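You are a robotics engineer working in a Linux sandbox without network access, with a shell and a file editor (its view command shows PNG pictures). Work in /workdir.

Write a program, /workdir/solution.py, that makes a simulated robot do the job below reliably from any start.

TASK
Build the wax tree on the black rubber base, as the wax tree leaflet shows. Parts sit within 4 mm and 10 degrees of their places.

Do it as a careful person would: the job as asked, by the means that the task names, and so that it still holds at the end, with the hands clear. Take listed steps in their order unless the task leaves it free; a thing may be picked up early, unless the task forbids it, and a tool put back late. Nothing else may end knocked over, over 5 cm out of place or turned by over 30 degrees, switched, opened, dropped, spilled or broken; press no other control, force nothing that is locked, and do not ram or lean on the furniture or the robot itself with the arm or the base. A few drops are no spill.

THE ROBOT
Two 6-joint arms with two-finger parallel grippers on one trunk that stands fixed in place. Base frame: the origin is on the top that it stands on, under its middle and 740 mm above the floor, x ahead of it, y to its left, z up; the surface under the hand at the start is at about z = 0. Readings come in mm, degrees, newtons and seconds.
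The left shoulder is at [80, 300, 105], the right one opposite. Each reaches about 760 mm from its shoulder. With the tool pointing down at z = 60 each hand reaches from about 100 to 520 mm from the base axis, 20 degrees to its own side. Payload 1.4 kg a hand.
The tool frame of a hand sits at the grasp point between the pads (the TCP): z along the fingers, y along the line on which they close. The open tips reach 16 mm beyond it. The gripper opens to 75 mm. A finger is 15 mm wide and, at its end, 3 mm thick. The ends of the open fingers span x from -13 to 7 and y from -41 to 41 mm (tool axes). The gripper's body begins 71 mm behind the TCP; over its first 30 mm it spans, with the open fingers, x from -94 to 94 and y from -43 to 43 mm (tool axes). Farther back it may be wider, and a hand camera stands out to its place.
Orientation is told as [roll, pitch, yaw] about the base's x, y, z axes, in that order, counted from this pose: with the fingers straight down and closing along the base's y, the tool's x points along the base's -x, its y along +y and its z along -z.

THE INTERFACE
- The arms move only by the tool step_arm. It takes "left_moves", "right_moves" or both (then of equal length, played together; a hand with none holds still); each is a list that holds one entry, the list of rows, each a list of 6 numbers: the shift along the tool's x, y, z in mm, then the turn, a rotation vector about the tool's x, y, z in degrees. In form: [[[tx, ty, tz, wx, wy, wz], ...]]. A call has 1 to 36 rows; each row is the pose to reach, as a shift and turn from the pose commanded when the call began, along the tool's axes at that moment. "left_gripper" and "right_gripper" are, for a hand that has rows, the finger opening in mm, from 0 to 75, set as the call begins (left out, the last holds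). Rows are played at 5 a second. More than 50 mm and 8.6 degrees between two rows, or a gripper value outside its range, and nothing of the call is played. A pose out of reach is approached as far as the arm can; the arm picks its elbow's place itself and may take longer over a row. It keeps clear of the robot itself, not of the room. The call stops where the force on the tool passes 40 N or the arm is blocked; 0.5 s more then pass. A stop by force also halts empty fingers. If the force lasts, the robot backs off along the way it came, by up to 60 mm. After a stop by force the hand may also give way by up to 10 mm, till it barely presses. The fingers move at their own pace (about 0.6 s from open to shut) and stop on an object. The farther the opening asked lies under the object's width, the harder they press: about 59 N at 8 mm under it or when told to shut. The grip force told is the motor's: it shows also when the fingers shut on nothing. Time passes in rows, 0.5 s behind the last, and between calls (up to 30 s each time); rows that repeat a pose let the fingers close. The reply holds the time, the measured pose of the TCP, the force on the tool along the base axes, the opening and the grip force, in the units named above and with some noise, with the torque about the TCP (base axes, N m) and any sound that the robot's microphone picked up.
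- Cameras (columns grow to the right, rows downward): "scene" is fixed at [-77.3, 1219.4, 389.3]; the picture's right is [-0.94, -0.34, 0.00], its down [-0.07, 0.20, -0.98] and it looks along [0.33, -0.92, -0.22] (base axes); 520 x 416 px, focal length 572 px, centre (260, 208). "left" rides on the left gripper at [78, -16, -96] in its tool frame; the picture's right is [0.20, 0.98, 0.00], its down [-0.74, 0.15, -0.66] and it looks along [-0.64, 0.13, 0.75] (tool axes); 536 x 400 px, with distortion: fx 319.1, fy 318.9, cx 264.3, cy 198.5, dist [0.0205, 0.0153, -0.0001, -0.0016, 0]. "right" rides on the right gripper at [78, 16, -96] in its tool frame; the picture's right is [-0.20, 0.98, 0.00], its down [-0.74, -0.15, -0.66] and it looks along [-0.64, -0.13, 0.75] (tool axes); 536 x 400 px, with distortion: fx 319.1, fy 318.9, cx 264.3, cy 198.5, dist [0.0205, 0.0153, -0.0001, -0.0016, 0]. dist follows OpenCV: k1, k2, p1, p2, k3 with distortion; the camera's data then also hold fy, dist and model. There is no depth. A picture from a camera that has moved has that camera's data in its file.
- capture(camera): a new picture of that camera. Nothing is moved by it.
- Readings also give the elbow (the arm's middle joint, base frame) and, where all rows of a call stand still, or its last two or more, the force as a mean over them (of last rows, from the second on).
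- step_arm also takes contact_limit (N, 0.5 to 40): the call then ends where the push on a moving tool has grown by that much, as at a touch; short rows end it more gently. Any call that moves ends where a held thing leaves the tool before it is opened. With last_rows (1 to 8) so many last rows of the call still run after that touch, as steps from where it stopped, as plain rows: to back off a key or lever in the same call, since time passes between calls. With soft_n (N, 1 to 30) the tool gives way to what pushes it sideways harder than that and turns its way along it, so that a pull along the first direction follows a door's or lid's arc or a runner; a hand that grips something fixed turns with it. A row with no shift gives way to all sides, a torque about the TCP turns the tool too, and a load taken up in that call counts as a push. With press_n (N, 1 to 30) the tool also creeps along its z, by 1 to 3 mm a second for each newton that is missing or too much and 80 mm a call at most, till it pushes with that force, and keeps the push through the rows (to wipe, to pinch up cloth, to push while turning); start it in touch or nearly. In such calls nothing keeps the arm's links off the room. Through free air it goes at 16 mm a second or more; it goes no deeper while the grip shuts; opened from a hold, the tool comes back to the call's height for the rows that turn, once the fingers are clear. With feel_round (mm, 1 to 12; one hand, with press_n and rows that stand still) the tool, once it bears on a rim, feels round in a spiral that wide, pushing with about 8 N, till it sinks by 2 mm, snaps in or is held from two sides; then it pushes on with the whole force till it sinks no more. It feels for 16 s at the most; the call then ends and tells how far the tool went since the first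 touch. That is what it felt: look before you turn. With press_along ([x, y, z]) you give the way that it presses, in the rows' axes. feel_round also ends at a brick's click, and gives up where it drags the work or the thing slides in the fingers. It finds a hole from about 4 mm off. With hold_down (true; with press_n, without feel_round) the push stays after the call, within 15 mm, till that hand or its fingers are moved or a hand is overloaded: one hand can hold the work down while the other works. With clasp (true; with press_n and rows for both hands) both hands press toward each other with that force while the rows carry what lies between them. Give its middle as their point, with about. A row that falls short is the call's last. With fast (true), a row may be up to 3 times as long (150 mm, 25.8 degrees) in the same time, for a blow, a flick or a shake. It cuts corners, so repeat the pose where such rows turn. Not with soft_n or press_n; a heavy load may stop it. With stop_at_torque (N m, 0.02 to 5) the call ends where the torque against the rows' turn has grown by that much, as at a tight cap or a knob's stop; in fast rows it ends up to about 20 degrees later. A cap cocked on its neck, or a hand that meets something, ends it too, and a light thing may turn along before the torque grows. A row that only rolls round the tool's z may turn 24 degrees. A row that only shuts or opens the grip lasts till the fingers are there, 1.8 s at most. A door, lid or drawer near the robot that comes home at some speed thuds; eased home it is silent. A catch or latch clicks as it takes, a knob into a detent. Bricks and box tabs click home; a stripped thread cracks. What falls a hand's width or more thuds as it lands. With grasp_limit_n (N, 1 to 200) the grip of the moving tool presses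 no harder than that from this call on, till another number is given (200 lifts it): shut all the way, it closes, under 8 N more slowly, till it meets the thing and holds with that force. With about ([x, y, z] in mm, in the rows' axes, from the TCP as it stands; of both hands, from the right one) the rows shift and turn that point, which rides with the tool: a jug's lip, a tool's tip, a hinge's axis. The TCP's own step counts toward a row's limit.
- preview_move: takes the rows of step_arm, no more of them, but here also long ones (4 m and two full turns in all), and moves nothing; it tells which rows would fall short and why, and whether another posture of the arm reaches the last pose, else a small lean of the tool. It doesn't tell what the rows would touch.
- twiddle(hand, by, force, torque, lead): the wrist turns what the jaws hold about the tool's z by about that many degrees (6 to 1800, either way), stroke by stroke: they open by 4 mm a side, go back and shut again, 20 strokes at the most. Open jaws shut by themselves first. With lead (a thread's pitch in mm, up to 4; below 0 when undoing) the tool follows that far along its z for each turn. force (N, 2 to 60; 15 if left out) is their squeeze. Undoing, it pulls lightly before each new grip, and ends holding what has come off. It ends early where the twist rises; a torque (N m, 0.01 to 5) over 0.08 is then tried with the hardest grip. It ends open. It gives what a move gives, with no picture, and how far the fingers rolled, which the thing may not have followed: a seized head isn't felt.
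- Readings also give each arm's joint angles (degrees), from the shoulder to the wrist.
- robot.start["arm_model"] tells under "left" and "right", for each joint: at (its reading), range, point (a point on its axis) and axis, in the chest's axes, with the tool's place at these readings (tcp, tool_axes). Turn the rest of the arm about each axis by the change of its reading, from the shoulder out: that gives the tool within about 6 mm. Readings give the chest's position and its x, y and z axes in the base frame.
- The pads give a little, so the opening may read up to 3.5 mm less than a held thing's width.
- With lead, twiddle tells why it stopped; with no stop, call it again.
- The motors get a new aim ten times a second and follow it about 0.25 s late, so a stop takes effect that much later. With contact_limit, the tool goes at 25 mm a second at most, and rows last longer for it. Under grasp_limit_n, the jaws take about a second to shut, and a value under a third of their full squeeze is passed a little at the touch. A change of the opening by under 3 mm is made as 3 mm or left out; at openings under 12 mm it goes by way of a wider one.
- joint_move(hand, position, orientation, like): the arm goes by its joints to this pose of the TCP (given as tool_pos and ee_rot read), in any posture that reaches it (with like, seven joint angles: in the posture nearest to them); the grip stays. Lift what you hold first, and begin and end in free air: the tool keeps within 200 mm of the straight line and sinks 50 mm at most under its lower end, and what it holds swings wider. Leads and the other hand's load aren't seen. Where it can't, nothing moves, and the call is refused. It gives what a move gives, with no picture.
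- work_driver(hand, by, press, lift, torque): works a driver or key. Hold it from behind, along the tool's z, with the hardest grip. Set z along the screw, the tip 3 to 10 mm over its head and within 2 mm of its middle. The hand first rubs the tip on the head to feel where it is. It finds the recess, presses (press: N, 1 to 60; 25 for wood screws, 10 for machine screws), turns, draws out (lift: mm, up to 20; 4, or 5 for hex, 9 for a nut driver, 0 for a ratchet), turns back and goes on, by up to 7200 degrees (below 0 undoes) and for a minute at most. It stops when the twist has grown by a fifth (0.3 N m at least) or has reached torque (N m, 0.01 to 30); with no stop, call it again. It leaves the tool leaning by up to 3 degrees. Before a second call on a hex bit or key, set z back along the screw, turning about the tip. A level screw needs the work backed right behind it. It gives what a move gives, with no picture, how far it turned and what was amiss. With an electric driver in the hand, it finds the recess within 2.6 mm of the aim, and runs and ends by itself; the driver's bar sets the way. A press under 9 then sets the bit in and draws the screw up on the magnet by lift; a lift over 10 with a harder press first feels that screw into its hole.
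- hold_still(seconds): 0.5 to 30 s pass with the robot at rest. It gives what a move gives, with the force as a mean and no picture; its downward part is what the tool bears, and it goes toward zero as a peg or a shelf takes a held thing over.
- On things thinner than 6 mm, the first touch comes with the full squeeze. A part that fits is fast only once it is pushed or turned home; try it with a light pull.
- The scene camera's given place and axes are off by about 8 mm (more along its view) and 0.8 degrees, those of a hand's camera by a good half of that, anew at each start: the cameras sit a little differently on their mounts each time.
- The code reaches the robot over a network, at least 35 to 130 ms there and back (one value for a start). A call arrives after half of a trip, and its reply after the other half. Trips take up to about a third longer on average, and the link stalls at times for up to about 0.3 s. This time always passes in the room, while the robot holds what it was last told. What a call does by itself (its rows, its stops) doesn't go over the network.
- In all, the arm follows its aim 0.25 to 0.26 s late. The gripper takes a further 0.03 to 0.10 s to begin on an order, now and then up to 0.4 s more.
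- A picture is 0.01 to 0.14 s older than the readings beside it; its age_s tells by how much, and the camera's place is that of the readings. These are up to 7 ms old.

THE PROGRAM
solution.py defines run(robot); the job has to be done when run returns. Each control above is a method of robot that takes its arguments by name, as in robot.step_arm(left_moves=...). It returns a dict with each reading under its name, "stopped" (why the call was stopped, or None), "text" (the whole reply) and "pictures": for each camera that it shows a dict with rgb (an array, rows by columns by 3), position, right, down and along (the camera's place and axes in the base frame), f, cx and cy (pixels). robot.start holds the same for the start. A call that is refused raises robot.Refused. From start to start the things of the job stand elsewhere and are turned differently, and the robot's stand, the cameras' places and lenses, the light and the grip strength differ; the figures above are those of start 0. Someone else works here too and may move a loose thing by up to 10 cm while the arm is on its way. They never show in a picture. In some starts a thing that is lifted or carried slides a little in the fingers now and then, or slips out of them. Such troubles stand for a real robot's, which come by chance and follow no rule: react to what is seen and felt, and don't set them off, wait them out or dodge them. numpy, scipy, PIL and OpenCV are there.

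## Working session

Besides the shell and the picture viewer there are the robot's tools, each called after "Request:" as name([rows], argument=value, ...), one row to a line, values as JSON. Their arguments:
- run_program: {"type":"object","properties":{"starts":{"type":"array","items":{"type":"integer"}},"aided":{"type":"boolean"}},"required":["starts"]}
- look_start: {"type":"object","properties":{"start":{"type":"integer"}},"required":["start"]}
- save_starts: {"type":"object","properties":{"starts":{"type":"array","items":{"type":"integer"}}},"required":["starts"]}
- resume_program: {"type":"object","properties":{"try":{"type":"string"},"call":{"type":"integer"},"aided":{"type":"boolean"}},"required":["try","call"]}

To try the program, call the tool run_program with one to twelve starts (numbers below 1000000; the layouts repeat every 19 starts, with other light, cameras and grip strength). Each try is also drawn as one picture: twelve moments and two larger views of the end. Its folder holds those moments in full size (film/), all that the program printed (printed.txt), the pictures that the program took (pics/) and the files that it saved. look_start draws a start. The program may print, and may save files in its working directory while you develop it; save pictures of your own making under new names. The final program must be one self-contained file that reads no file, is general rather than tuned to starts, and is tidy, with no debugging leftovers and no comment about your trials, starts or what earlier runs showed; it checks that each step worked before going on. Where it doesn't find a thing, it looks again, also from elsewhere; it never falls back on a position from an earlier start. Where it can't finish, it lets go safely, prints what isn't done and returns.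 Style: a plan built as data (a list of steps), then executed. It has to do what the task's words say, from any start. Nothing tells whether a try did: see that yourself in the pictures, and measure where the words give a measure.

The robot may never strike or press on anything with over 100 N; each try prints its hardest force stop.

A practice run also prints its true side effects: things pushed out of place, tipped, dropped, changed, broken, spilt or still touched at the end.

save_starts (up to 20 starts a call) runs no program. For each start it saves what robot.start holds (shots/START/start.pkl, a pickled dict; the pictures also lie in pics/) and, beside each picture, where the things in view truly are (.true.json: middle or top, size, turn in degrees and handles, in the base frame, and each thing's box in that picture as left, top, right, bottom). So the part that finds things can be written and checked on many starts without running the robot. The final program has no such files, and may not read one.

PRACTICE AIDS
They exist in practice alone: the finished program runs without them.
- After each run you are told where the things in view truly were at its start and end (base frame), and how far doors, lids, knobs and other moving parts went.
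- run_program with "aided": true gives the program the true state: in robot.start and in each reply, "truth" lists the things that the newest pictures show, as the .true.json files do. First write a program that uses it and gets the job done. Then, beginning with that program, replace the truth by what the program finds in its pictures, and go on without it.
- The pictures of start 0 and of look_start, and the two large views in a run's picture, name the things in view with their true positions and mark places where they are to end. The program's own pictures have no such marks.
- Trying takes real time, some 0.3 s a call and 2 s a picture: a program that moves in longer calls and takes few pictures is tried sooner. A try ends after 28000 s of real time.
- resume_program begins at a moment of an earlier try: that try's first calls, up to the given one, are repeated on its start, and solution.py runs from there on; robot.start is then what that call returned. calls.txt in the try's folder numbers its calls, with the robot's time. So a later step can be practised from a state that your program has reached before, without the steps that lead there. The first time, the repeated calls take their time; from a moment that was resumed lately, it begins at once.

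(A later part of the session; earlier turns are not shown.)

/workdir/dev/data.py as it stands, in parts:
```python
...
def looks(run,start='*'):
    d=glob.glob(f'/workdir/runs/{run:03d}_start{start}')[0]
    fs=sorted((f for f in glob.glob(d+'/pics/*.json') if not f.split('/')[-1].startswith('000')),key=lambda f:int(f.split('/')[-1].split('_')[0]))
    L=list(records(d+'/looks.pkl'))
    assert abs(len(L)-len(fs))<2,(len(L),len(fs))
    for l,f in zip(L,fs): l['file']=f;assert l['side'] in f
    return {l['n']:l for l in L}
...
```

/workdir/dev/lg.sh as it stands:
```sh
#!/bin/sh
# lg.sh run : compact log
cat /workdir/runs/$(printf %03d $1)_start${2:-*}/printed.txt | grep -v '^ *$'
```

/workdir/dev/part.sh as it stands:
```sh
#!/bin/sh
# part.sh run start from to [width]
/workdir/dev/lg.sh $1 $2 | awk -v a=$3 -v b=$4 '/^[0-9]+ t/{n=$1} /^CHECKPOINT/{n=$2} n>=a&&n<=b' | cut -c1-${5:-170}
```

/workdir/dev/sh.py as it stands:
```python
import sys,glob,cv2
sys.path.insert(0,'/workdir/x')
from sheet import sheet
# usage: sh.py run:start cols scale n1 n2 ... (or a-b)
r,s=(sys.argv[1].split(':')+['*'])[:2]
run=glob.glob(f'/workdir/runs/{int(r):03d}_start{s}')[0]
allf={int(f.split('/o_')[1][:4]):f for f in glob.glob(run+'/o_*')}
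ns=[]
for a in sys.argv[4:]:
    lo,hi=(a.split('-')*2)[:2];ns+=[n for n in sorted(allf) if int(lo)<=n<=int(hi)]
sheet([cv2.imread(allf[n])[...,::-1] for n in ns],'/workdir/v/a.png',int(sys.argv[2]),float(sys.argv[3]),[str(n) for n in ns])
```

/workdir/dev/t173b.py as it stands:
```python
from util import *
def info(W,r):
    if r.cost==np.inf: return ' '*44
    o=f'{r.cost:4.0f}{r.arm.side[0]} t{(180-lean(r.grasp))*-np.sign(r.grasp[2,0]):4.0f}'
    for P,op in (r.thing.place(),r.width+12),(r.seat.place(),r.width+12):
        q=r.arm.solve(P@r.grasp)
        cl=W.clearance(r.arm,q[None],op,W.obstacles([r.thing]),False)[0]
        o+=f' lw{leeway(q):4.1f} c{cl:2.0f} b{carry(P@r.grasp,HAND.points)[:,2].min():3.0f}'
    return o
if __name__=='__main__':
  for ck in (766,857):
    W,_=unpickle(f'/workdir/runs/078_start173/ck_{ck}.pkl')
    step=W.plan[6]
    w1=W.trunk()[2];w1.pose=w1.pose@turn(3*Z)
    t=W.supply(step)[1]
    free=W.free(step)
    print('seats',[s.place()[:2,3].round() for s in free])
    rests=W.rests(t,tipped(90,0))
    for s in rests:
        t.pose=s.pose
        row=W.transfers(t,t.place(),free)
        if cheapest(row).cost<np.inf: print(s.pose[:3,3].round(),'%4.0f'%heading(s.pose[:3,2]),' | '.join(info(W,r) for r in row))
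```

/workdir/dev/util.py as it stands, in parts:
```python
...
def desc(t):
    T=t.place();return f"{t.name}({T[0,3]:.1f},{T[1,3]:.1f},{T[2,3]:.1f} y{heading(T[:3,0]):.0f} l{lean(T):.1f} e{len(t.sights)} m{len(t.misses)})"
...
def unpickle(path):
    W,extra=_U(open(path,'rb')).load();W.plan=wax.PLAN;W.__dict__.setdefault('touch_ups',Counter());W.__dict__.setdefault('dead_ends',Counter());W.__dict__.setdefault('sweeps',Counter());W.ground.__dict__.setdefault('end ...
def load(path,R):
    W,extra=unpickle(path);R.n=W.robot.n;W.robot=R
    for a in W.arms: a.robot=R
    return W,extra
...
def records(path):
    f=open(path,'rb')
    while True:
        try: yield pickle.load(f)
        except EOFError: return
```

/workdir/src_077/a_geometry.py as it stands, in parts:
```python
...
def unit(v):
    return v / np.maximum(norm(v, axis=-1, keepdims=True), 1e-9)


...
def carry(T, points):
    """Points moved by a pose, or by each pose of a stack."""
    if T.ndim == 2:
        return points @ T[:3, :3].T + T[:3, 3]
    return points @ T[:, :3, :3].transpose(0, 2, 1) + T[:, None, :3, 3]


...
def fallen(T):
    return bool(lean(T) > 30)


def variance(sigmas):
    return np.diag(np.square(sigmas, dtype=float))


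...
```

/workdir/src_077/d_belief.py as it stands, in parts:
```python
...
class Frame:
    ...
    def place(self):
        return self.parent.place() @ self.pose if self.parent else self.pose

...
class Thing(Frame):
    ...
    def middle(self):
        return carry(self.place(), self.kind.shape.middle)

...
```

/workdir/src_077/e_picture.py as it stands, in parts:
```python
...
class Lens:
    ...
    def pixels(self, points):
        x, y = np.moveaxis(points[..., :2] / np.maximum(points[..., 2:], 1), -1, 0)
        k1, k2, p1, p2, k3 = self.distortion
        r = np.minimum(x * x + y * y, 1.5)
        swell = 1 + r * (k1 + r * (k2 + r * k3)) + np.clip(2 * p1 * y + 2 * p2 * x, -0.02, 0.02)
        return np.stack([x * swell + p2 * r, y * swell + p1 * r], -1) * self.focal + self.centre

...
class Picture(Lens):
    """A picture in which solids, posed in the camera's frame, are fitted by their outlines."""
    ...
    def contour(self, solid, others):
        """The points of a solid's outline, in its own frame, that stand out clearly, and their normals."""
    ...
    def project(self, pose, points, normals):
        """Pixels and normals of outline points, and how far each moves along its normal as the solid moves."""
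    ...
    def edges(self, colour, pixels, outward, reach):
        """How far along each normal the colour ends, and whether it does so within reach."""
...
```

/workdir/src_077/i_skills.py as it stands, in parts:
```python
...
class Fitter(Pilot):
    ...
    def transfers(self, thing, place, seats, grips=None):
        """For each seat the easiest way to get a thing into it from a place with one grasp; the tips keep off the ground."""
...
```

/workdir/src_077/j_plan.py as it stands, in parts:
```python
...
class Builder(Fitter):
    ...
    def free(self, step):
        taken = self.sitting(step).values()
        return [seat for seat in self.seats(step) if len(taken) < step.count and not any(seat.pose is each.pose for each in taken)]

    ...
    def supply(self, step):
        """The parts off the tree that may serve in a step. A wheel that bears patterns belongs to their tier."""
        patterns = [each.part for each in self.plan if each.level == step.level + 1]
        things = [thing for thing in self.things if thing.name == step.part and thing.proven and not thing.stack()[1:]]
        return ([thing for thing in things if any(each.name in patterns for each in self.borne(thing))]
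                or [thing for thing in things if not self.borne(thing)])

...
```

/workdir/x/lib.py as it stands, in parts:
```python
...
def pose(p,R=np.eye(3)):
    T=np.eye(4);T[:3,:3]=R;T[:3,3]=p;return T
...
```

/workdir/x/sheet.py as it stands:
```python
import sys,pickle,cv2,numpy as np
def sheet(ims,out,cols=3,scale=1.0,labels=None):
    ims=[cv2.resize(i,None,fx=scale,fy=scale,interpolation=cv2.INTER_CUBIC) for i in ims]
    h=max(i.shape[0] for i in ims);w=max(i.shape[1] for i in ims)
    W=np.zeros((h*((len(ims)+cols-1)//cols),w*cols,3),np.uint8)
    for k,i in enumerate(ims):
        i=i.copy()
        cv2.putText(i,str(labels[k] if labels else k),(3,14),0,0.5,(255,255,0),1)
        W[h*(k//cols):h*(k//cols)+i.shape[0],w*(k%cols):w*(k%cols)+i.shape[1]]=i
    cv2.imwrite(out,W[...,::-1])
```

```bash
cd /workdir && cat > dev/t173c.py <<'EOF'
from t173b import *
for ck in (796,915,949,983,1013,1043,1133,1193,1373,1407,1431,1460,1481,1512,1542,1565):
    W,_=unpickle(f'/workdir/runs/079_start173/ck_{ck}.pkl')
    step=W.plan[6]
    t=[t for t in W.supply(step) if fallen(t.pose)][0]
    sd=np.sqrt(np.diag(W.belief.spread)[t.rows])
    print(ck,desc(t),'x-slope %.0f'%(np.arcsin(t.pose[2,0])/RAD),'mid z %.1f'%t.middle()[2],'sd',sd,len(t.tries),[round(r.cost) if r.cost<1e9 else None for r in W.transfers(t,t.place(),W.free(step))])
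EOF
cd dev && OMP_NUM_THREADS=1 python t173c.py; cd ..; sh dev/part.sh 79 173 782 850 200
```

```text
796 drop(280.0,266.3,2.0 y23 l83.0 e2 m0) x-slope -16 mid z 4.2 sd [0.69 0.74 0.6  1.69 1.01 3.26] 0 [None, None, None, None]
915 drop(98.8,582.8,1.4 y87 l84.2 e2 m0) x-slope -17 mid z 3.3 sd [1.4  1.24 0.91 1.77 2.34 2.18] 0 [None, None, None]
949 drop(91.4,569.9,2.4 y89 l88.9 e4 m0) x-slope 19 mid z 2.8 sd [1.18 1.77 1.17 2.19 0.51 2.6 ] 0 [None, None, None]
983 drop(285.1,283.0,3.6 y-0 l91.2 e5 m0) x-slope 18 mid z 3.2 sd [1.22 1.54 1.07 1.62 0.5  2.27] 0 [None, None, None]
1013 drop(283.2,282.5,4.3 y1 l92.2 e5 m0) x-slope 17 mid z 3.6 sd [1.04 1.49 1.02 1.63 0.48 2.28] 0 [None, None, None]
1043 drop(283.1,281.4,4.6 y3 l92.7 e5 m0) x-slope 15 mid z 3.7 sd [1.01 1.53 1.04 1.41 0.46 2.17] 0 [None, None, None]
1133 drop(282.1,284.2,4.6 y8 l92.8 e5 m0) x-slope 14 mid z 3.6 sd [0.56 1.48 0.69 1.44 0.4  2.15] 0 [None, None, None]
1193 drop(193.1,474.4,4.9 y-138 l94.6 e7 m0) x-slope 15 mid z 3.4 sd [1.1  1.63 1.1  1.34 0.47 2.46] 0 [None, None, None]
1373 drop(195.0,477.5,5.2 y-129 l94.1 e8 m0) x-slope 21 mid z 3.9 sd [1.44 1.76 1.4  1.27 0.5  2.42] 0 [None, None, None]
1407 drop(195.8,476.4,-0.2 y50 l87.7 e2 m0) x-slope 31 mid z 0.6 sd [0.63 2.68 0.7  3.97 0.63 3.82] 0 [None, None, None]
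1431 drop(184.0,464.4,1.6 y41 l91.5 e5 m0) x-slope -9 mid z 1.1 sd [1.39 0.84 1.31 1.44 0.74 2.37] 1 [58, None, 164]
1460 drop(191.2,474.8,3.7 y41 l93.1 e6 m0) x-slope -10 mid z 2.7 sd [1.08 1.61 1.19 1.3  0.46 2.29] 0 [49, None, 168]
1481 drop(186.2,466.7,2.6 y35 l89.7 e7 m0) x-slope -17 mid z 2.7 sd [1.17 0.91 1.26 1.59 0.5  1.65] 1 [None, None, None]
1512 drop(196.5,479.9,2.5 y67 l86.2 e9 m0) x-slope -17 mid z 3.7 sd [0.81 1.11 0.97 1.37 0.71 1.82] 0 [None, None, None]
1542 drop(195.2,480.2,2.2 y67 l86.6 e11 m0) x-slope -12 mid z 3.3 sd [1.01 1.26 1.14 1.3  0.49 2.4 ] 0 [None, None, None]
1565 drop(196.4,480.1,1.6 y66 l85.8 e11 m0) x-slope -7 mid z 3.0 sd [1.09 1.3  1.19 1.39 0.5  2.39] 0 [44, None, 135]
782 t1000.6 look l dr1.00/30/1 dr1.00/32/2 dr1.00/32/2
in hand [ 0.43  0.13 -1.85  0.74 -0.41  0.82]
DROP forced
      glide left [  5. -20.  83.  62.   0.   0.] err [-0.14 -0.31  0.76 -1.17  0.21  0.1 ] [346. 312. 343.] F [-0.7  0.  -2.1]
      glide left [-32.  16. 110.  73.  36. -10.] err [ 0.1  -0.09  0.21  0.04  0.03 -0.42] [284. 256.  72.] F [-0.2 -0.8 -0.6]
786 t1011.8 look l wh0.92/65/2 wh0.99/100/2 wh0.96/95/3 ba0.97/62/5 cr1.00/57/3 ri0.98/81/4 cr1.00/30/4 ri0.89/28/4 cr0.98/56/2 ri0.97/38/2 cr0.94/36/3 ri0.84/20/1 cr0.87/24/1
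      glide left [-32.  20. 115.  63.  36. -10.] err [ 0.16 -0.07  0.09 -0.27  0.16  0.3 ] [286. 258.  29.] F [-0.9 -0.3  0.1]
      grip (np.float64(8.6),) 8.7 0.1
      grip (np.float64(17.3),) 17.5 0.1
      glide left [-34.  20. 111.  70.  35. -13.] err [ 0.08  0.2   0.78 -0.41  0.02 -0.03] [282. 245.  47.] F [-0.6  0.2  0.6]
      glide left [-34.  17. 107.  77.  35. -13.] err [ 0.15 -0.28  0.42 -0.17  0.02  0.11] [281. 246.  81.] F [-1.2  0.9 -1. ]
792 t1020.1 look l wh0.92/76/3 wh0.98/96/1 wh0.93/91/2 ba1.00/64/2 dr1.00/14/5 cr1.00/55/1 ri0.99/76/1 cr1.00/27/2 ri1.00/37/2 cr0.98/47/1 ri0.97/35/2 cr0.97/29/2 ri0.94/18/1 cr0.81/26/2
      glide left [-27.  -4. 108.  80.   0.   0.] err [ 0.24  0.45 -0.08  0.02  0.36  0.29] [224. 207. 128.] F [-0.6 -0.1 -0.5]
794 t1023.9 look l wh0.95/42/2 wh0.97/69/2 ba1.00/52/1 st1.00/49/4 cr1.00/27/3 ri0.98/65/3 cr0.89/29/3 ri0.96/27/1 cr1.00/20/2 ri0.94/16/2 0.96/45/0 NEW ['drop(284.2,267.1,-4.7 y28 l90.7 e1 m0)']
      glide left [-21.  10.  81.  83.   7. -48.] err [ 0.1   0.19  0.   -0.04 -0.15  0.12] [337. 168. 178.] F [-0.2  0.4 -0.9]
796 t1029.7 look l wh0.80/25/1 wh0.87/31/3 ba1.00/62/2 dr0.94/17/1 le1.00/67/2 cr0.93/40/2 ri0.95/22/1 ri0.93/41/9 cr1.00/14/2 ri1.00/16/2 dr0.94/17/1 dr0.95/38/12~5
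CHECKPOINT 796
TREE bu +0/0 | wh -0/0 | ri +2/0 +1/0 -1/1 -0/0 -0/0 | wh +0/0 | cr +0/0 +2/1 -1/0 +2/1 +2/1 | wh +1/0 | dr +2/2
choose cost 49 relay 5.9 s
PICK 796 left drop(280.0,266.3,2.0 y23 l83.0 e2 m0) width 17.87286465285689 tilt 83
      glide left [-20.   0. 114.  65.   2.  47.] err [ 0.17  0.16 -0.01  0.12 -0.05 -0.11] [290. 245.  81.] F [-0.5  0.2 -0.2]
798 t1040.9 look l ba0.69/52/1 dr0.83/64/7 le1.00/47/3 st0.98/59/3
      glide left [-21.   3. 120.  58.   4.  46.] err [-0.16  0.04  0.05  0.28 -0.07 -0.28] [288. 243.  48.] F [-0.3 -0.5  0.4]
800 t1042.8 look l ba0.76/54/1 0.93/74/30 dr0.93/74/15 le1.00/20/2 st1.00/25/1
      glide left [-26.   6. 126.  49.  11.  41.] err [ 0.15 -0.23 -0.13  0.83 -0.34 -0.1 ] [287. 243.  19.] F [-0.6 -0.3  1.7]
802 t1045.6 look l ba0.78/55/1 dr0.93/86/7 le1.00/18/2
      error [ 5.65 -1.57 -3.53  0.97 -2.71 -0.04]
      nudge [-2.35  0.    1.99 -3.37  4.   -2.77] got [-2.73 -0.5   1.22 -1.27  4.18 -2.78]
804 t1047.3 look l ba0.80/54/1 dr0.93/84/9 le1.00/30/2
      error [ 6.64 -1.5  -4.32 -0.39 -2.35  0.05]
      nudge [ 0.    0.    1.63 -3.26  0.84 -1.19] got [-0.14 -0.79  0.71 -0.71  0.37 -1.32]
806 t1049.0 look l ba0.79/56/1 dr0.94/86/7 le1.00/20/1
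      error [ 7.61 -2.04 -4.7  -0.05 -2.5  -0.35]
      nudge [ 0.   -0.    1.75 -3.48  0.62  0.  ] got [ 0.01 -0.73  0.68 -0.7   0.02 -0.01]
808 t1050.8 look l ba0.82/57/1 dr0.98/85/5 le1.00/22/1
      error [ 7.83 -2.17 -4.83  0.27 -2.6  -0.34]
      nudge [-1.57  0.    2.32 -4.    2.85 -0.83] got [-2.06 -0.78  1.3  -1.19  2.81 -0.99]
810 t1052.4 look l ba0.80/54/1 dr0.95/85/4 le1.00/32/0
      error [ 8.4  -1.99 -5.36 -0.78 -1.86  0.02]
      nudge [ 0.    2.29  0.   -1.97  1.09 -1.36] got [-0.    0.97 -0.83  0.8   0.3  -1.19]
812 t1054.1 look l ba0.83/58/0 dr0.97/86/3 le1.00/29/0
      error [ 8.59 -2.15 -5.49 -0.94 -2.27 -0.38]
      nudge [ 0.   -0.    2.05 -4.    0.78  0.  ] got [-0.15 -0.79  0.74 -0.77  0.17  0.01]
      grip (0,) 5.3 34.1
815 t1057.8 look l ba0.83/58/0 le1.00/41/0
      glide left [-31.  -2. 121.  57.  20.  34.] err [ 0.1  -0.44  0.56 -0.28  0.12  0.12] [292. 242.  74.] F [-0.2 -0.1 -0.1]
817 t1060.3 look l wh0.97/61/1 ba0.82/51/1 drMISS ri0.96/67/2 ri0.96/51/2 le1.00/75/2
Trying again: the drop is not where it should be.
      grip (0,) 4.9 33.2
820 t1062.3 look l wh0.90/60/1 ba0.80/51/1 ri0.95/74/2 ri0.98/50/2 le1.00/75/2
822 t1063.3 look r 
CHECKPOINT 822
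TREE bu +0/0 | wh -1/0 | ri +2/0 +1/0 -1/1 -0/0 -0/0 | wh +0/0 | cr +0/0 +2/1 -1/0 +2/1 +2/1 | wh +1/0 | dr +2/2
      glide left [-31. -11. 102.  59.  10.  17.] err [ 0.2   0.04  0.05  0.11 -0.33  0.35] [324. 175. 190.] F [-0.5  0.5 -0.4]
      glide left [ 50. -41. 134.  15. -72.  34.] err [-0.07 -0.19  0.45 -0.65  0.02  0.11] [311. 364. 269.] F [-0.3 -1.3 -0.2]
      glide left [ 50. -26. 134.  15. -72.  34.] err [ 0.15  0.29  0.32  0.25 -0.29  0.09] [334. 391. 210.] F [-0.1 -1.8 -1.1]
826 t1073.3 look l wh1.00/53/4 dr1.00/24/9
      in seat [-0.32  2.71 48.46  0.03  1.13  0.52] sd [5.7  6.   3.86] on [369.42 355.26 129.4   -0.06   0.15 -26.45]
      glide right [  2. -45. 110.  86.  -2.   3.] err [-0.36  0.17 -0.01 -0.07  0.38 -0.67] [ 158. -308.  216.] F [ 0.4 -0.5  0.1]
      glide right [ 69. -20.  83.  62.   0.   0.] err [-0.08 -0.15  0.35 -0.28  0.31 -0.2 ] [156. -38. 338.] F [-0.5  0.2 -1.1]
      glide right [69. 35. 65. 40.  0.  0.] err [ 0.35 -0.34  0.24 -0.11 -0.47  0.28] [247. 196. 121.] F [-0.1  0.4 -0.3]
830 t1084.6 look l wh1.00/52/5 dr1.00/23/4 drMISS
      in seat [-0.29  2.89 48.38  0.04  1.15  0.58] sd [5.69 6.   3.86] on [369.42 355.25 129.41  -0.09   0.15 -26.46]
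831 t1084.6 look r ba1.00/69/1 wh0.97/79/2 wh0.94/62/1 wh0.84/57/1 dr0.97/33/1 ri0.81/37/2 cr0.96/28/1 ri0.89/36/1 cr1.00/20/1 ri1.00/15/1 cr1.00/19/2 ri0.93/15/1 dr*0.92/26/12~6
      in seat [ -0.84   6.    46.59  -0.43  -8.81 -28.86] sd [2.93 2.98 0.36] on [369.43 355.25 129.43  -0.12   0.14 -26.44]
      glide left [ 36. -46. 153.  -4. -33.   2.] err [ 0.13 -0.14  0.16  0.41 -0.3  -0.04] [333. 383. 177.] F [0.  0.1 0.1]
833 t1088.5 look l wh0.90/155/3 dr1.00/71/4 0.80/58/98 0.80/58/80 dr*0.80/58/64
      in seat [ -1.91   3.92  13.99  -8.97  -1.45 -32.47] sd [3.48 0.4  0.58] on [369.41 355.22 129.43  -0.09   0.09 -26.41]
834 t1088.5 look r ba1.00/69/0 wh0.95/78/1 wh0.94/62/1 wh0.84/58/1 dr0.97/33/1 ri0.86/37/2 cr0.97/30/1 ri0.92/36/1 cr0.95/21/1 dr*0.96/24/5 ri1.00/16/2 cr1.00/19/2 ri0.93/15/1
      in seat [ -0.34   2.73  14.53  -8.12   0.65 -32.85] sd [0.35 0.19 0.16] on [369.41 355.21 129.44  -0.11   0.1  -26.41]
      error [179.23  26.22 -23.22   3.76   6.12  23.14]
      nudge [-2.2   0.05  0.    0.    4.   -0.84] got [-2.13  0.09  0.03 -0.08  3.83 -0.89]
836 t1090.5 look l wh0.92/157/2 dr1.00/76/2 0.85/55/40 dr*0.85/55/14
      in seat [  2.88   1.89  12.76  -8.5    0.61 -30.4 ] sd [2.2  0.2  0.35] on [369.39 355.18 129.43  -0.09   0.07 -26.4 ]
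837 t1090.5 look r ba0.99/68/0 wh0.95/76/1 wh0.94/62/1 wh0.81/58/1 dr0.97/33/1 ri0.84/37/2 cr0.97/30/1 ri0.89/36/1 cr0.95/21/0 ri1.00/16/2 cr0.95/19/2 dr*1.00/24/3 ri0.93/15/1
      in seat [  3.27   1.62  12.84  -8.56   0.43 -30.51] sd [0.34 0.11 0.13] on [369.39 355.18 129.44  -0.1    0.07 -26.4 ]
      error [150.89  13.01 -20.09   2.88   6.18  21.6 ]
      nudge [-2.21 -0.   -0.    0.06  4.   -0.85] got [-2.33  0.08 -0.04 -0.03  3.97 -0.9 ]
839 t1092.4 look l wh0.91/181/1 dr0.97/75/1 dr*0.83/54/9 cr0.89/19/2
      in seat [  4.86  -0.73  11.41  -8.69   1.38 -29.56] sd [0.4  0.1  0.13] on [369.39 355.19 129.45  -0.07   0.06 -26.38]
840 t1092.4 look r ba0.99/69/0 wh0.95/75/1 wh0.94/62/1 wh0.82/58/1 dr0.96/26/1 ri0.92/38/1 cr0.94/31/1 ri0.91/35/1 cr1.00/20/0 ri1.00/16/1 cr1.00/20/2 dr*1.00/15/1 ri1.00/14/1
      in seat [  4.87  -0.74  11.38  -8.83   1.01 -29.57] sd [0.3  0.09 0.12] on [369.39 355.19 129.45  -0.09   0.06 -26.38]
      error [130.41  15.43 -18.63   2.89   5.86  21.05]
      nudge [-2.2  -0.    0.    0.07  4.   -0.81] got [-2.4   0.02  0.02 -0.08  4.19 -1.03]
842 t1094.4 look l wh0.89/172/2 dr1.00/79/2 dr*0.84/51/7 cr0.95/20/3
      in seat [  5.85  -3.67   9.93  -8.83   1.7  -28.6 ] sd [0.36 0.09 0.12] on [369.37 355.18 129.45  -0.08   0.05 -26.37]
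843 t1094.4 look r ba1.00/69/0 wh0.95/76/1 wh0.94/62/1 wh0.81/58/1 dr0.96/24/1 ri0.87/38/1 cr0.97/30/1 ri0.91/35/1 cr1.00/20/0 ri1.00/16/1 cr0.95/20/2 dr*0.80/15/1 ri1.00/15/1
      in seat [  5.88  -3.69   9.93  -8.93   1.4  -28.61] sd [0.36 0.08 0.11] on [369.37 355.17 129.45  -0.09   0.06 -26.37]
      error [108.32  19.65 -16.9    2.78   5.58  20.47]
      nudge [-2.17  0.03 -0.    0.06  4.   -0.8 ] got [-2.55  0.08 -0.01  0.08  4.24 -1.19]
845 t1096.4 look l wh0.83/184/1 dr0.96/82/1 cr0.87/23/7 dr*0.76/46/6 cr1.00/20/4
      in seat [  6.4   -6.19   8.12  -9.02   2.04 -27.12] sd [0.4  0.08 0.11] on [369.36 355.16 129.45  -0.08   0.05 -26.36]
846 t1096.4 look r ba1.00/68/0 wh0.95/76/1 wh0.94/62/1 wh0.81/58/1 dr1.00/19/1 ri0.92/38/1 cr0.97/30/0 ri0.91/35/1 cr1.00/20/0 ri1.00/16/2 cr0.95/20/2 dr*0.89/9/1 ri1.00/14/1
      in seat [  6.32  -6.15   8.1   -9.09   1.85 -27.12] sd [0.42 0.07 0.11] on [369.36 355.16 129.46  -0.09   0.05 -26.36]
Trying again: the left hand does not come to rest at its goal.
      grip (0,) 4.9 33.8
      glide left [ 27. -45. 143.   7. -17.  -2.] err [-0.16  0.13  0.51 -0.54  0.07 -0.08] [345. 380. 213.] F [ 0.6 -0.3 -0.5]
850 t1100.7 look l wh0.95/56/2 dr*0.91/54/7~6
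```

```bash
cd /workdir && grep -A1 -E "grip \(0,\)" runs/079_start173/printed.txt | grep "grip (0" | tr '\n' ' '; cat > dev/t173d.py <<'EOF'
from util import *
import json,glob
from PIL import Image
def loadpic(run,n,side):
    f=f'/workdir/runs/{run}/pics/{n:03d}_{side}'
    d=json.load(open(f+'.json'));d['rgb']=np.array(Image.open(f+'.png').convert('RGB'));return Picture(d)
if __name__=='__main__':
    run='079_start173'
    L={e['n']:e for e in records(f'/workdir/runs/{run}/looks.pkl')}
    print(sorted(glob.glob(f'/workdir/runs/{run}/pics/*.png'))[:5],list(L)[:5])
    print([n for n in L if 983<n<1045])
EOF
cd dev; python t173d.py; python sh.py 79:173 3 1 989 991 1002
```

```text
      grip (0,) 5.3 29.1       grip (0,) 5.3 34.1       grip (0,) 4.9 33.2       grip (0,) 4.9 33.8       grip (0,) 5.3 28.5       grip (0,) 16.3 27.2       grip (0,) 16.3 27.1       grip (0,) 16.3 26.2       grip (0,) 16.3 26.6       grip (0,) 16.0 26.8       grip (0,) 16.3 27.2       grip (0,) 16.0 26.3       grip (0,) 16.3 27.0       grip (0,) 16.0 26.4       grip (0,) 16.3 26.6       grip (0,) 16.3 26.1       grip (0,) 16.3 26.1       grip (0,) 16.3 26.1       grip (0,) 16.0 27.8       grip (0,) 16.3 27.8       grip (0,) 16.0 26.2       grip (0,) 16.3 26.8       grip (0,) 0.0 28.6       grip (0,) 16.3 26.9       grip (0,) 0.0 42.4       grip (0,) 16.0 27.4       grip (0,) 16.0 26.5       grip (0,) 16.0 26.9       grip (0,) 16.0 26.5       grip (0,) 5.3 28.8 ['/workdir/runs/079_start173/pics/1001_right.png', '/workdir/runs/079_start173/pics/1003_left.png', '/workdir/runs/079_start173/pics/1009_left.png', '/workdir/runs/079_start173/pics/1011_left.png', '/workdir/runs/079_start173/pics/1014_left.png'] [772, 774, 776, 778, 780]
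[985, 987, 989, 991, 993, 995, 997, 999, 1002, 1004, 1007, 1013, 1015, 1017, 1019, 1021, 1023, 1025, 1027, 1029, 1032, 1034, 1037, 1043]
```

View /workdir/v/a.png

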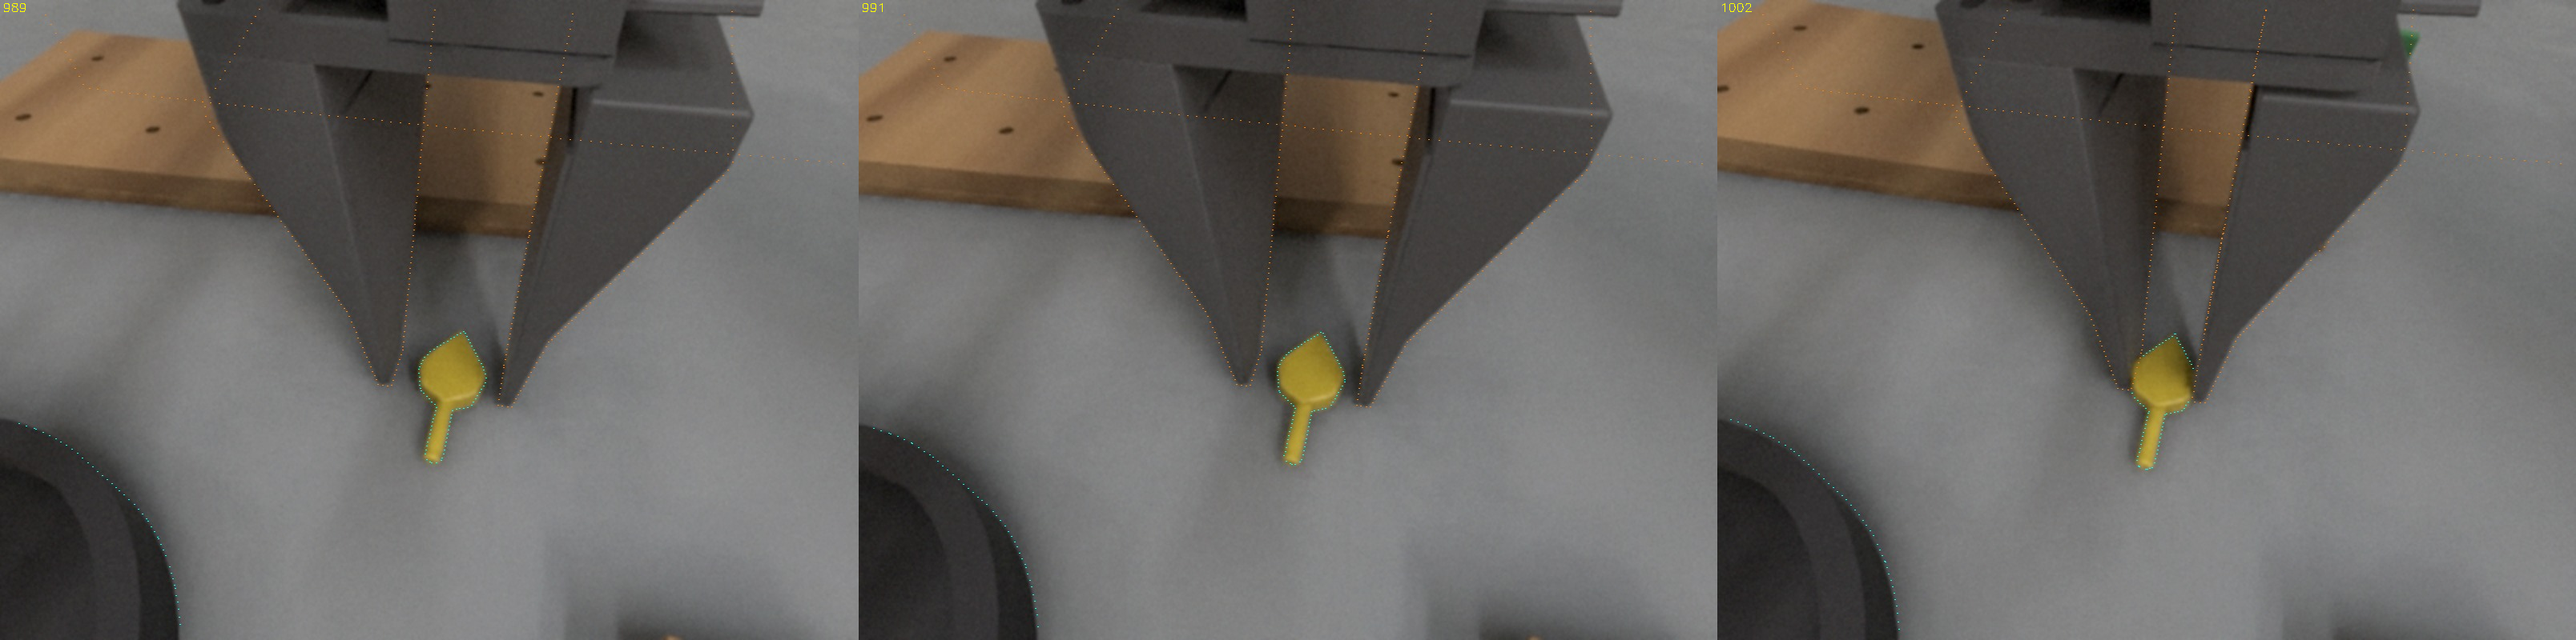

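```bash
cd /workdir && cat > dev/t173e.py <<'EOF'
from t173d import *
import os
run='079_start173'
L={e['n']:e for e in records(f'/workdir/runs/{run}/looks.pkl')}
have=sorted(int(os.path.basename(f).split('_')[0]) for f in glob.glob(f'/workdir/runs/{run}/pics/*_left.png'))
print(have[:12],[n for n in L if L[n]['side']=='left'][:12])
EOF
cd dev; python t173e.py; head -3 ../runs/079_start173/calls.txt; sed -n 760,775p ../runs/079_start173/calls.txt;  ls ../runs/079_start173/pics | sort -n | head; ls ../runs/079_start173/pics | sort -n | tail -4; ls ../x | head -50
```

```text
[828, 830, 832, 834, 836, 838, 839, 843, 849, 851, 853, 855] [772, 774, 776, 778, 780, 782, 786, 792, 794, 796, 798, 800]
1 0.8 s joint_move
2 0.8 s capture
3 1.8 s joint_move
760 970.6 s step_arm
761 971.6 s step_arm
762 971.7 s capture
763 972.0 s capture
764 974.4 s step_arm
765 974.5 s capture
766 974.8 s capture
767 980.2 s step_arm
768 984.1 s step_arm
769 986.0 s step_arm
770 988.1 s step_arm
771 990.6 s step_arm
772 990.8 s capture
773 992.6 s step_arm
774 992.7 s capture
775 994.4 s step_arm
822_right.json
822_right.png
828_left.json
828_left.png
830_left.json
830_left.png
832_left.json
832_left.png
834_left.json
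834_left.png
1764_left.json
1764_left.png
1765_right.json
1765_right.png
__pycache__
arm.pkl
armfit.py
ba.py
eng.py
fing.py
fr.py
fr2.py
init.py
k.py
lib.py
link.pkl
link.py
sheet.py
top.py
```

```bash
cd /workdir && cat > dev/t173e.py <<'EOF'
from t173d import *
import os
from scipy.optimize import least_squares
run='079_start173'
L={e['n']:e for e in records(f'/workdir/runs/{run}/looks.pkl')}
have=sorted((int(os.path.basename(f).split('_')[0]),f.split('_')[-1][:-4]) for f in glob.glob(f'/workdir/runs/{run}/pics/*.png'))
caps=[int(l.split()[0]) for l in open(f'/workdir/runs/{run}/calls.txt') if 'capture' in l and int(l.split()[0])>=766]
M=dict(zip(caps,have));print(len(caps),len(have))
def flat(P):
    z=unit(P[:3,2]*[1,1,0]);y=np.sign(P[2,1])*Z;T=np.eye(4);T[:3,:3]=np.c_[np.cross(y,z),y,z];T[:3,3]=carry(P,22*Z)-22*z;return T
data=[]
for n,e in L.items():
    if e['side']!='left' or e['tools'][0][1]<25: continue
    for name,P,v,m in e['things']:
        Pw=e['cam']@P
        if name=='drop' and v and fallen(Pw) and norm(P[:3,3])<230: data.append((n,inv(e['cam'])@flat(Pw)))
print(len(data))
sel=[];
for n,P in data:
    d=unit(inv(P)[:3,3])
    if sum(d@unit(inv(Q)[:3,3])>np.cos(4*RAD) for _,Q in sel)<2: sel.append((n,P))
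print(len(sel))
ims=[];res=[]
for n,P in sel:
    pic=loadpic(run,*M[n]);s=Solid('yellow',KINDS['drop'].shape,P)
    f=pic.fit(s,variance([2,2,2,.5,4,.5]),[],True)
    if not f: continue
    pts,nr=pic.contour(s._replace(pose=f.pose),[])
    px,ow,_=pic.project(f.pose,pts,nr);off,fd=pic.edges('yellow',px,ow,2)
    res.append((n,pic,f.pose,pts,off,fd,norm(f.pose[:3,3])/pic.focal[0]))
    c=pic.pixels(carry(f.pose,20*Z)).astype(int);sc=6
    im=cv2.warpAffine(pic.rgb.clip(0,255).astype(np.uint8),np.c_[sc*np.eye(2),sc*(40-c)],(80*sc,80*sc),flags=cv2.INTER_CUBIC)
    for u in ((px+40-c)*sc).round().astype(int): cv2.circle(im,tuple(u.tolist()),1,(0,255,255),-1)
    ims.append(im);print(n,round(f.share,2),unit(inv(f.pose)[:3,3]),end=';')
sheet(ims[::max(1,len(ims)//12)][:12],'/workdir/v/a.png',4,1,[str(r[0]) for r in res][::max(1,len(ims)//12)][:12])
pickle.dump(res,open('/tmp/res.pkl','wb'))
EOF
cd dev; OMP_NUM_THREADS=1 python t173e.py
```

```text
398 398
206
51
798 0.98 [-0.07  0.95 -0.29];800 0.97 [-0.11  0.94 -0.33];802 0.93 [-0.22  0.92 -0.33];804 0.94 [-0.27  0.92 -0.3 ];806 0.94 [-0.3   0.91 -0.3 ];812 0.98 [-0.34  0.9  -0.28];921 0.89 [-0.08  0.91 -0.41];923 0.86 [-0.15  0.91 -0.38];949 0.85 [-0.26  0.95 -0.19];955 0.94 [-0.05  0.9  -0.44];959 0.99 [ 0.01  0.91 -0.41];961 0.99 [ 0.02  0.91 -0.41];983 1.0 [-0.17  0.95 -0.24];1055 0.98 [-0.04  0.88 -0.47];1073 0.97 [-0.2   0.94 -0.26];1265 0.94 [ 0.04  0.88 -0.48];1267 0.88 [ 0.04  0.88 -0.48];1409 0.92 [ 0.09 -0.95 -0.3 ];1411 0.87 [ 0.19 -0.92 -0.36];1413 0.93 [ 0.26 -0.87 -0.42];1415 0.99 [ 0.32 -0.86 -0.4 ];1417 0.98 [ 0.37 -0.85 -0.38];1419 0.94 [ 0.43 -0.83 -0.36];1421 0.98 [ 0.48 -0.81 -0.34];1423 0.98 [ 0.52 -0.79 -0.32];1429 0.91 [ 0.45 -0.87 -0.19];1433 0.87 [ 0.07 -0.96 -0.29];1437 0.95 [ 0.06 -0.9  -0.42];1439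 0.92 [ 0.07 -0.9  -0.43];1462 0.94 [ 0.17 -0.98  0.  ];1464 0.92 [ 0.24 -0.97 -0.  ];1466 0.89 [ 0.28 -0.96 -0.01];1472 0.89 [ 0.31 -0.95 -0.04];1484 0.85 [-0.34 -0.87  0.37];1486 0.78 [-0.41 -0.82  0.4 ];1488 0.85 [-0.49 -0.74  0.47];1490 0.82 [-0.54 -0.69  0.48];1492 0.79 [-0.59 -0.64  0.49];1494 0.8 [-0.62 -0.62  0.48];1512 0.88 [-0.14 -0.86  0.49];1514 0.9 [-0.06 -0.86  0.51];1516 0.85 [-0.06 -0.8   0.6 ];1518 0.87 [-0.07 -0.73  0.69];1520 0.92 [-0.05 -0.72  0.69];1524 0.87 [-0.15 -0.69  0.71];1526 0.88 [-0.19 -0.67  0.72];1528 0.88 [-0.22 -0.65  0.72];1542 1.0 [ 0.1  -0.86  0.5 ];1546 0.85 [-0.06 -0.8   0.6 ];1565 0.97 [ 0.04 -0.87  0.5 ];1568 1.0 [ 0.15 -0.99 -0.  ];
```

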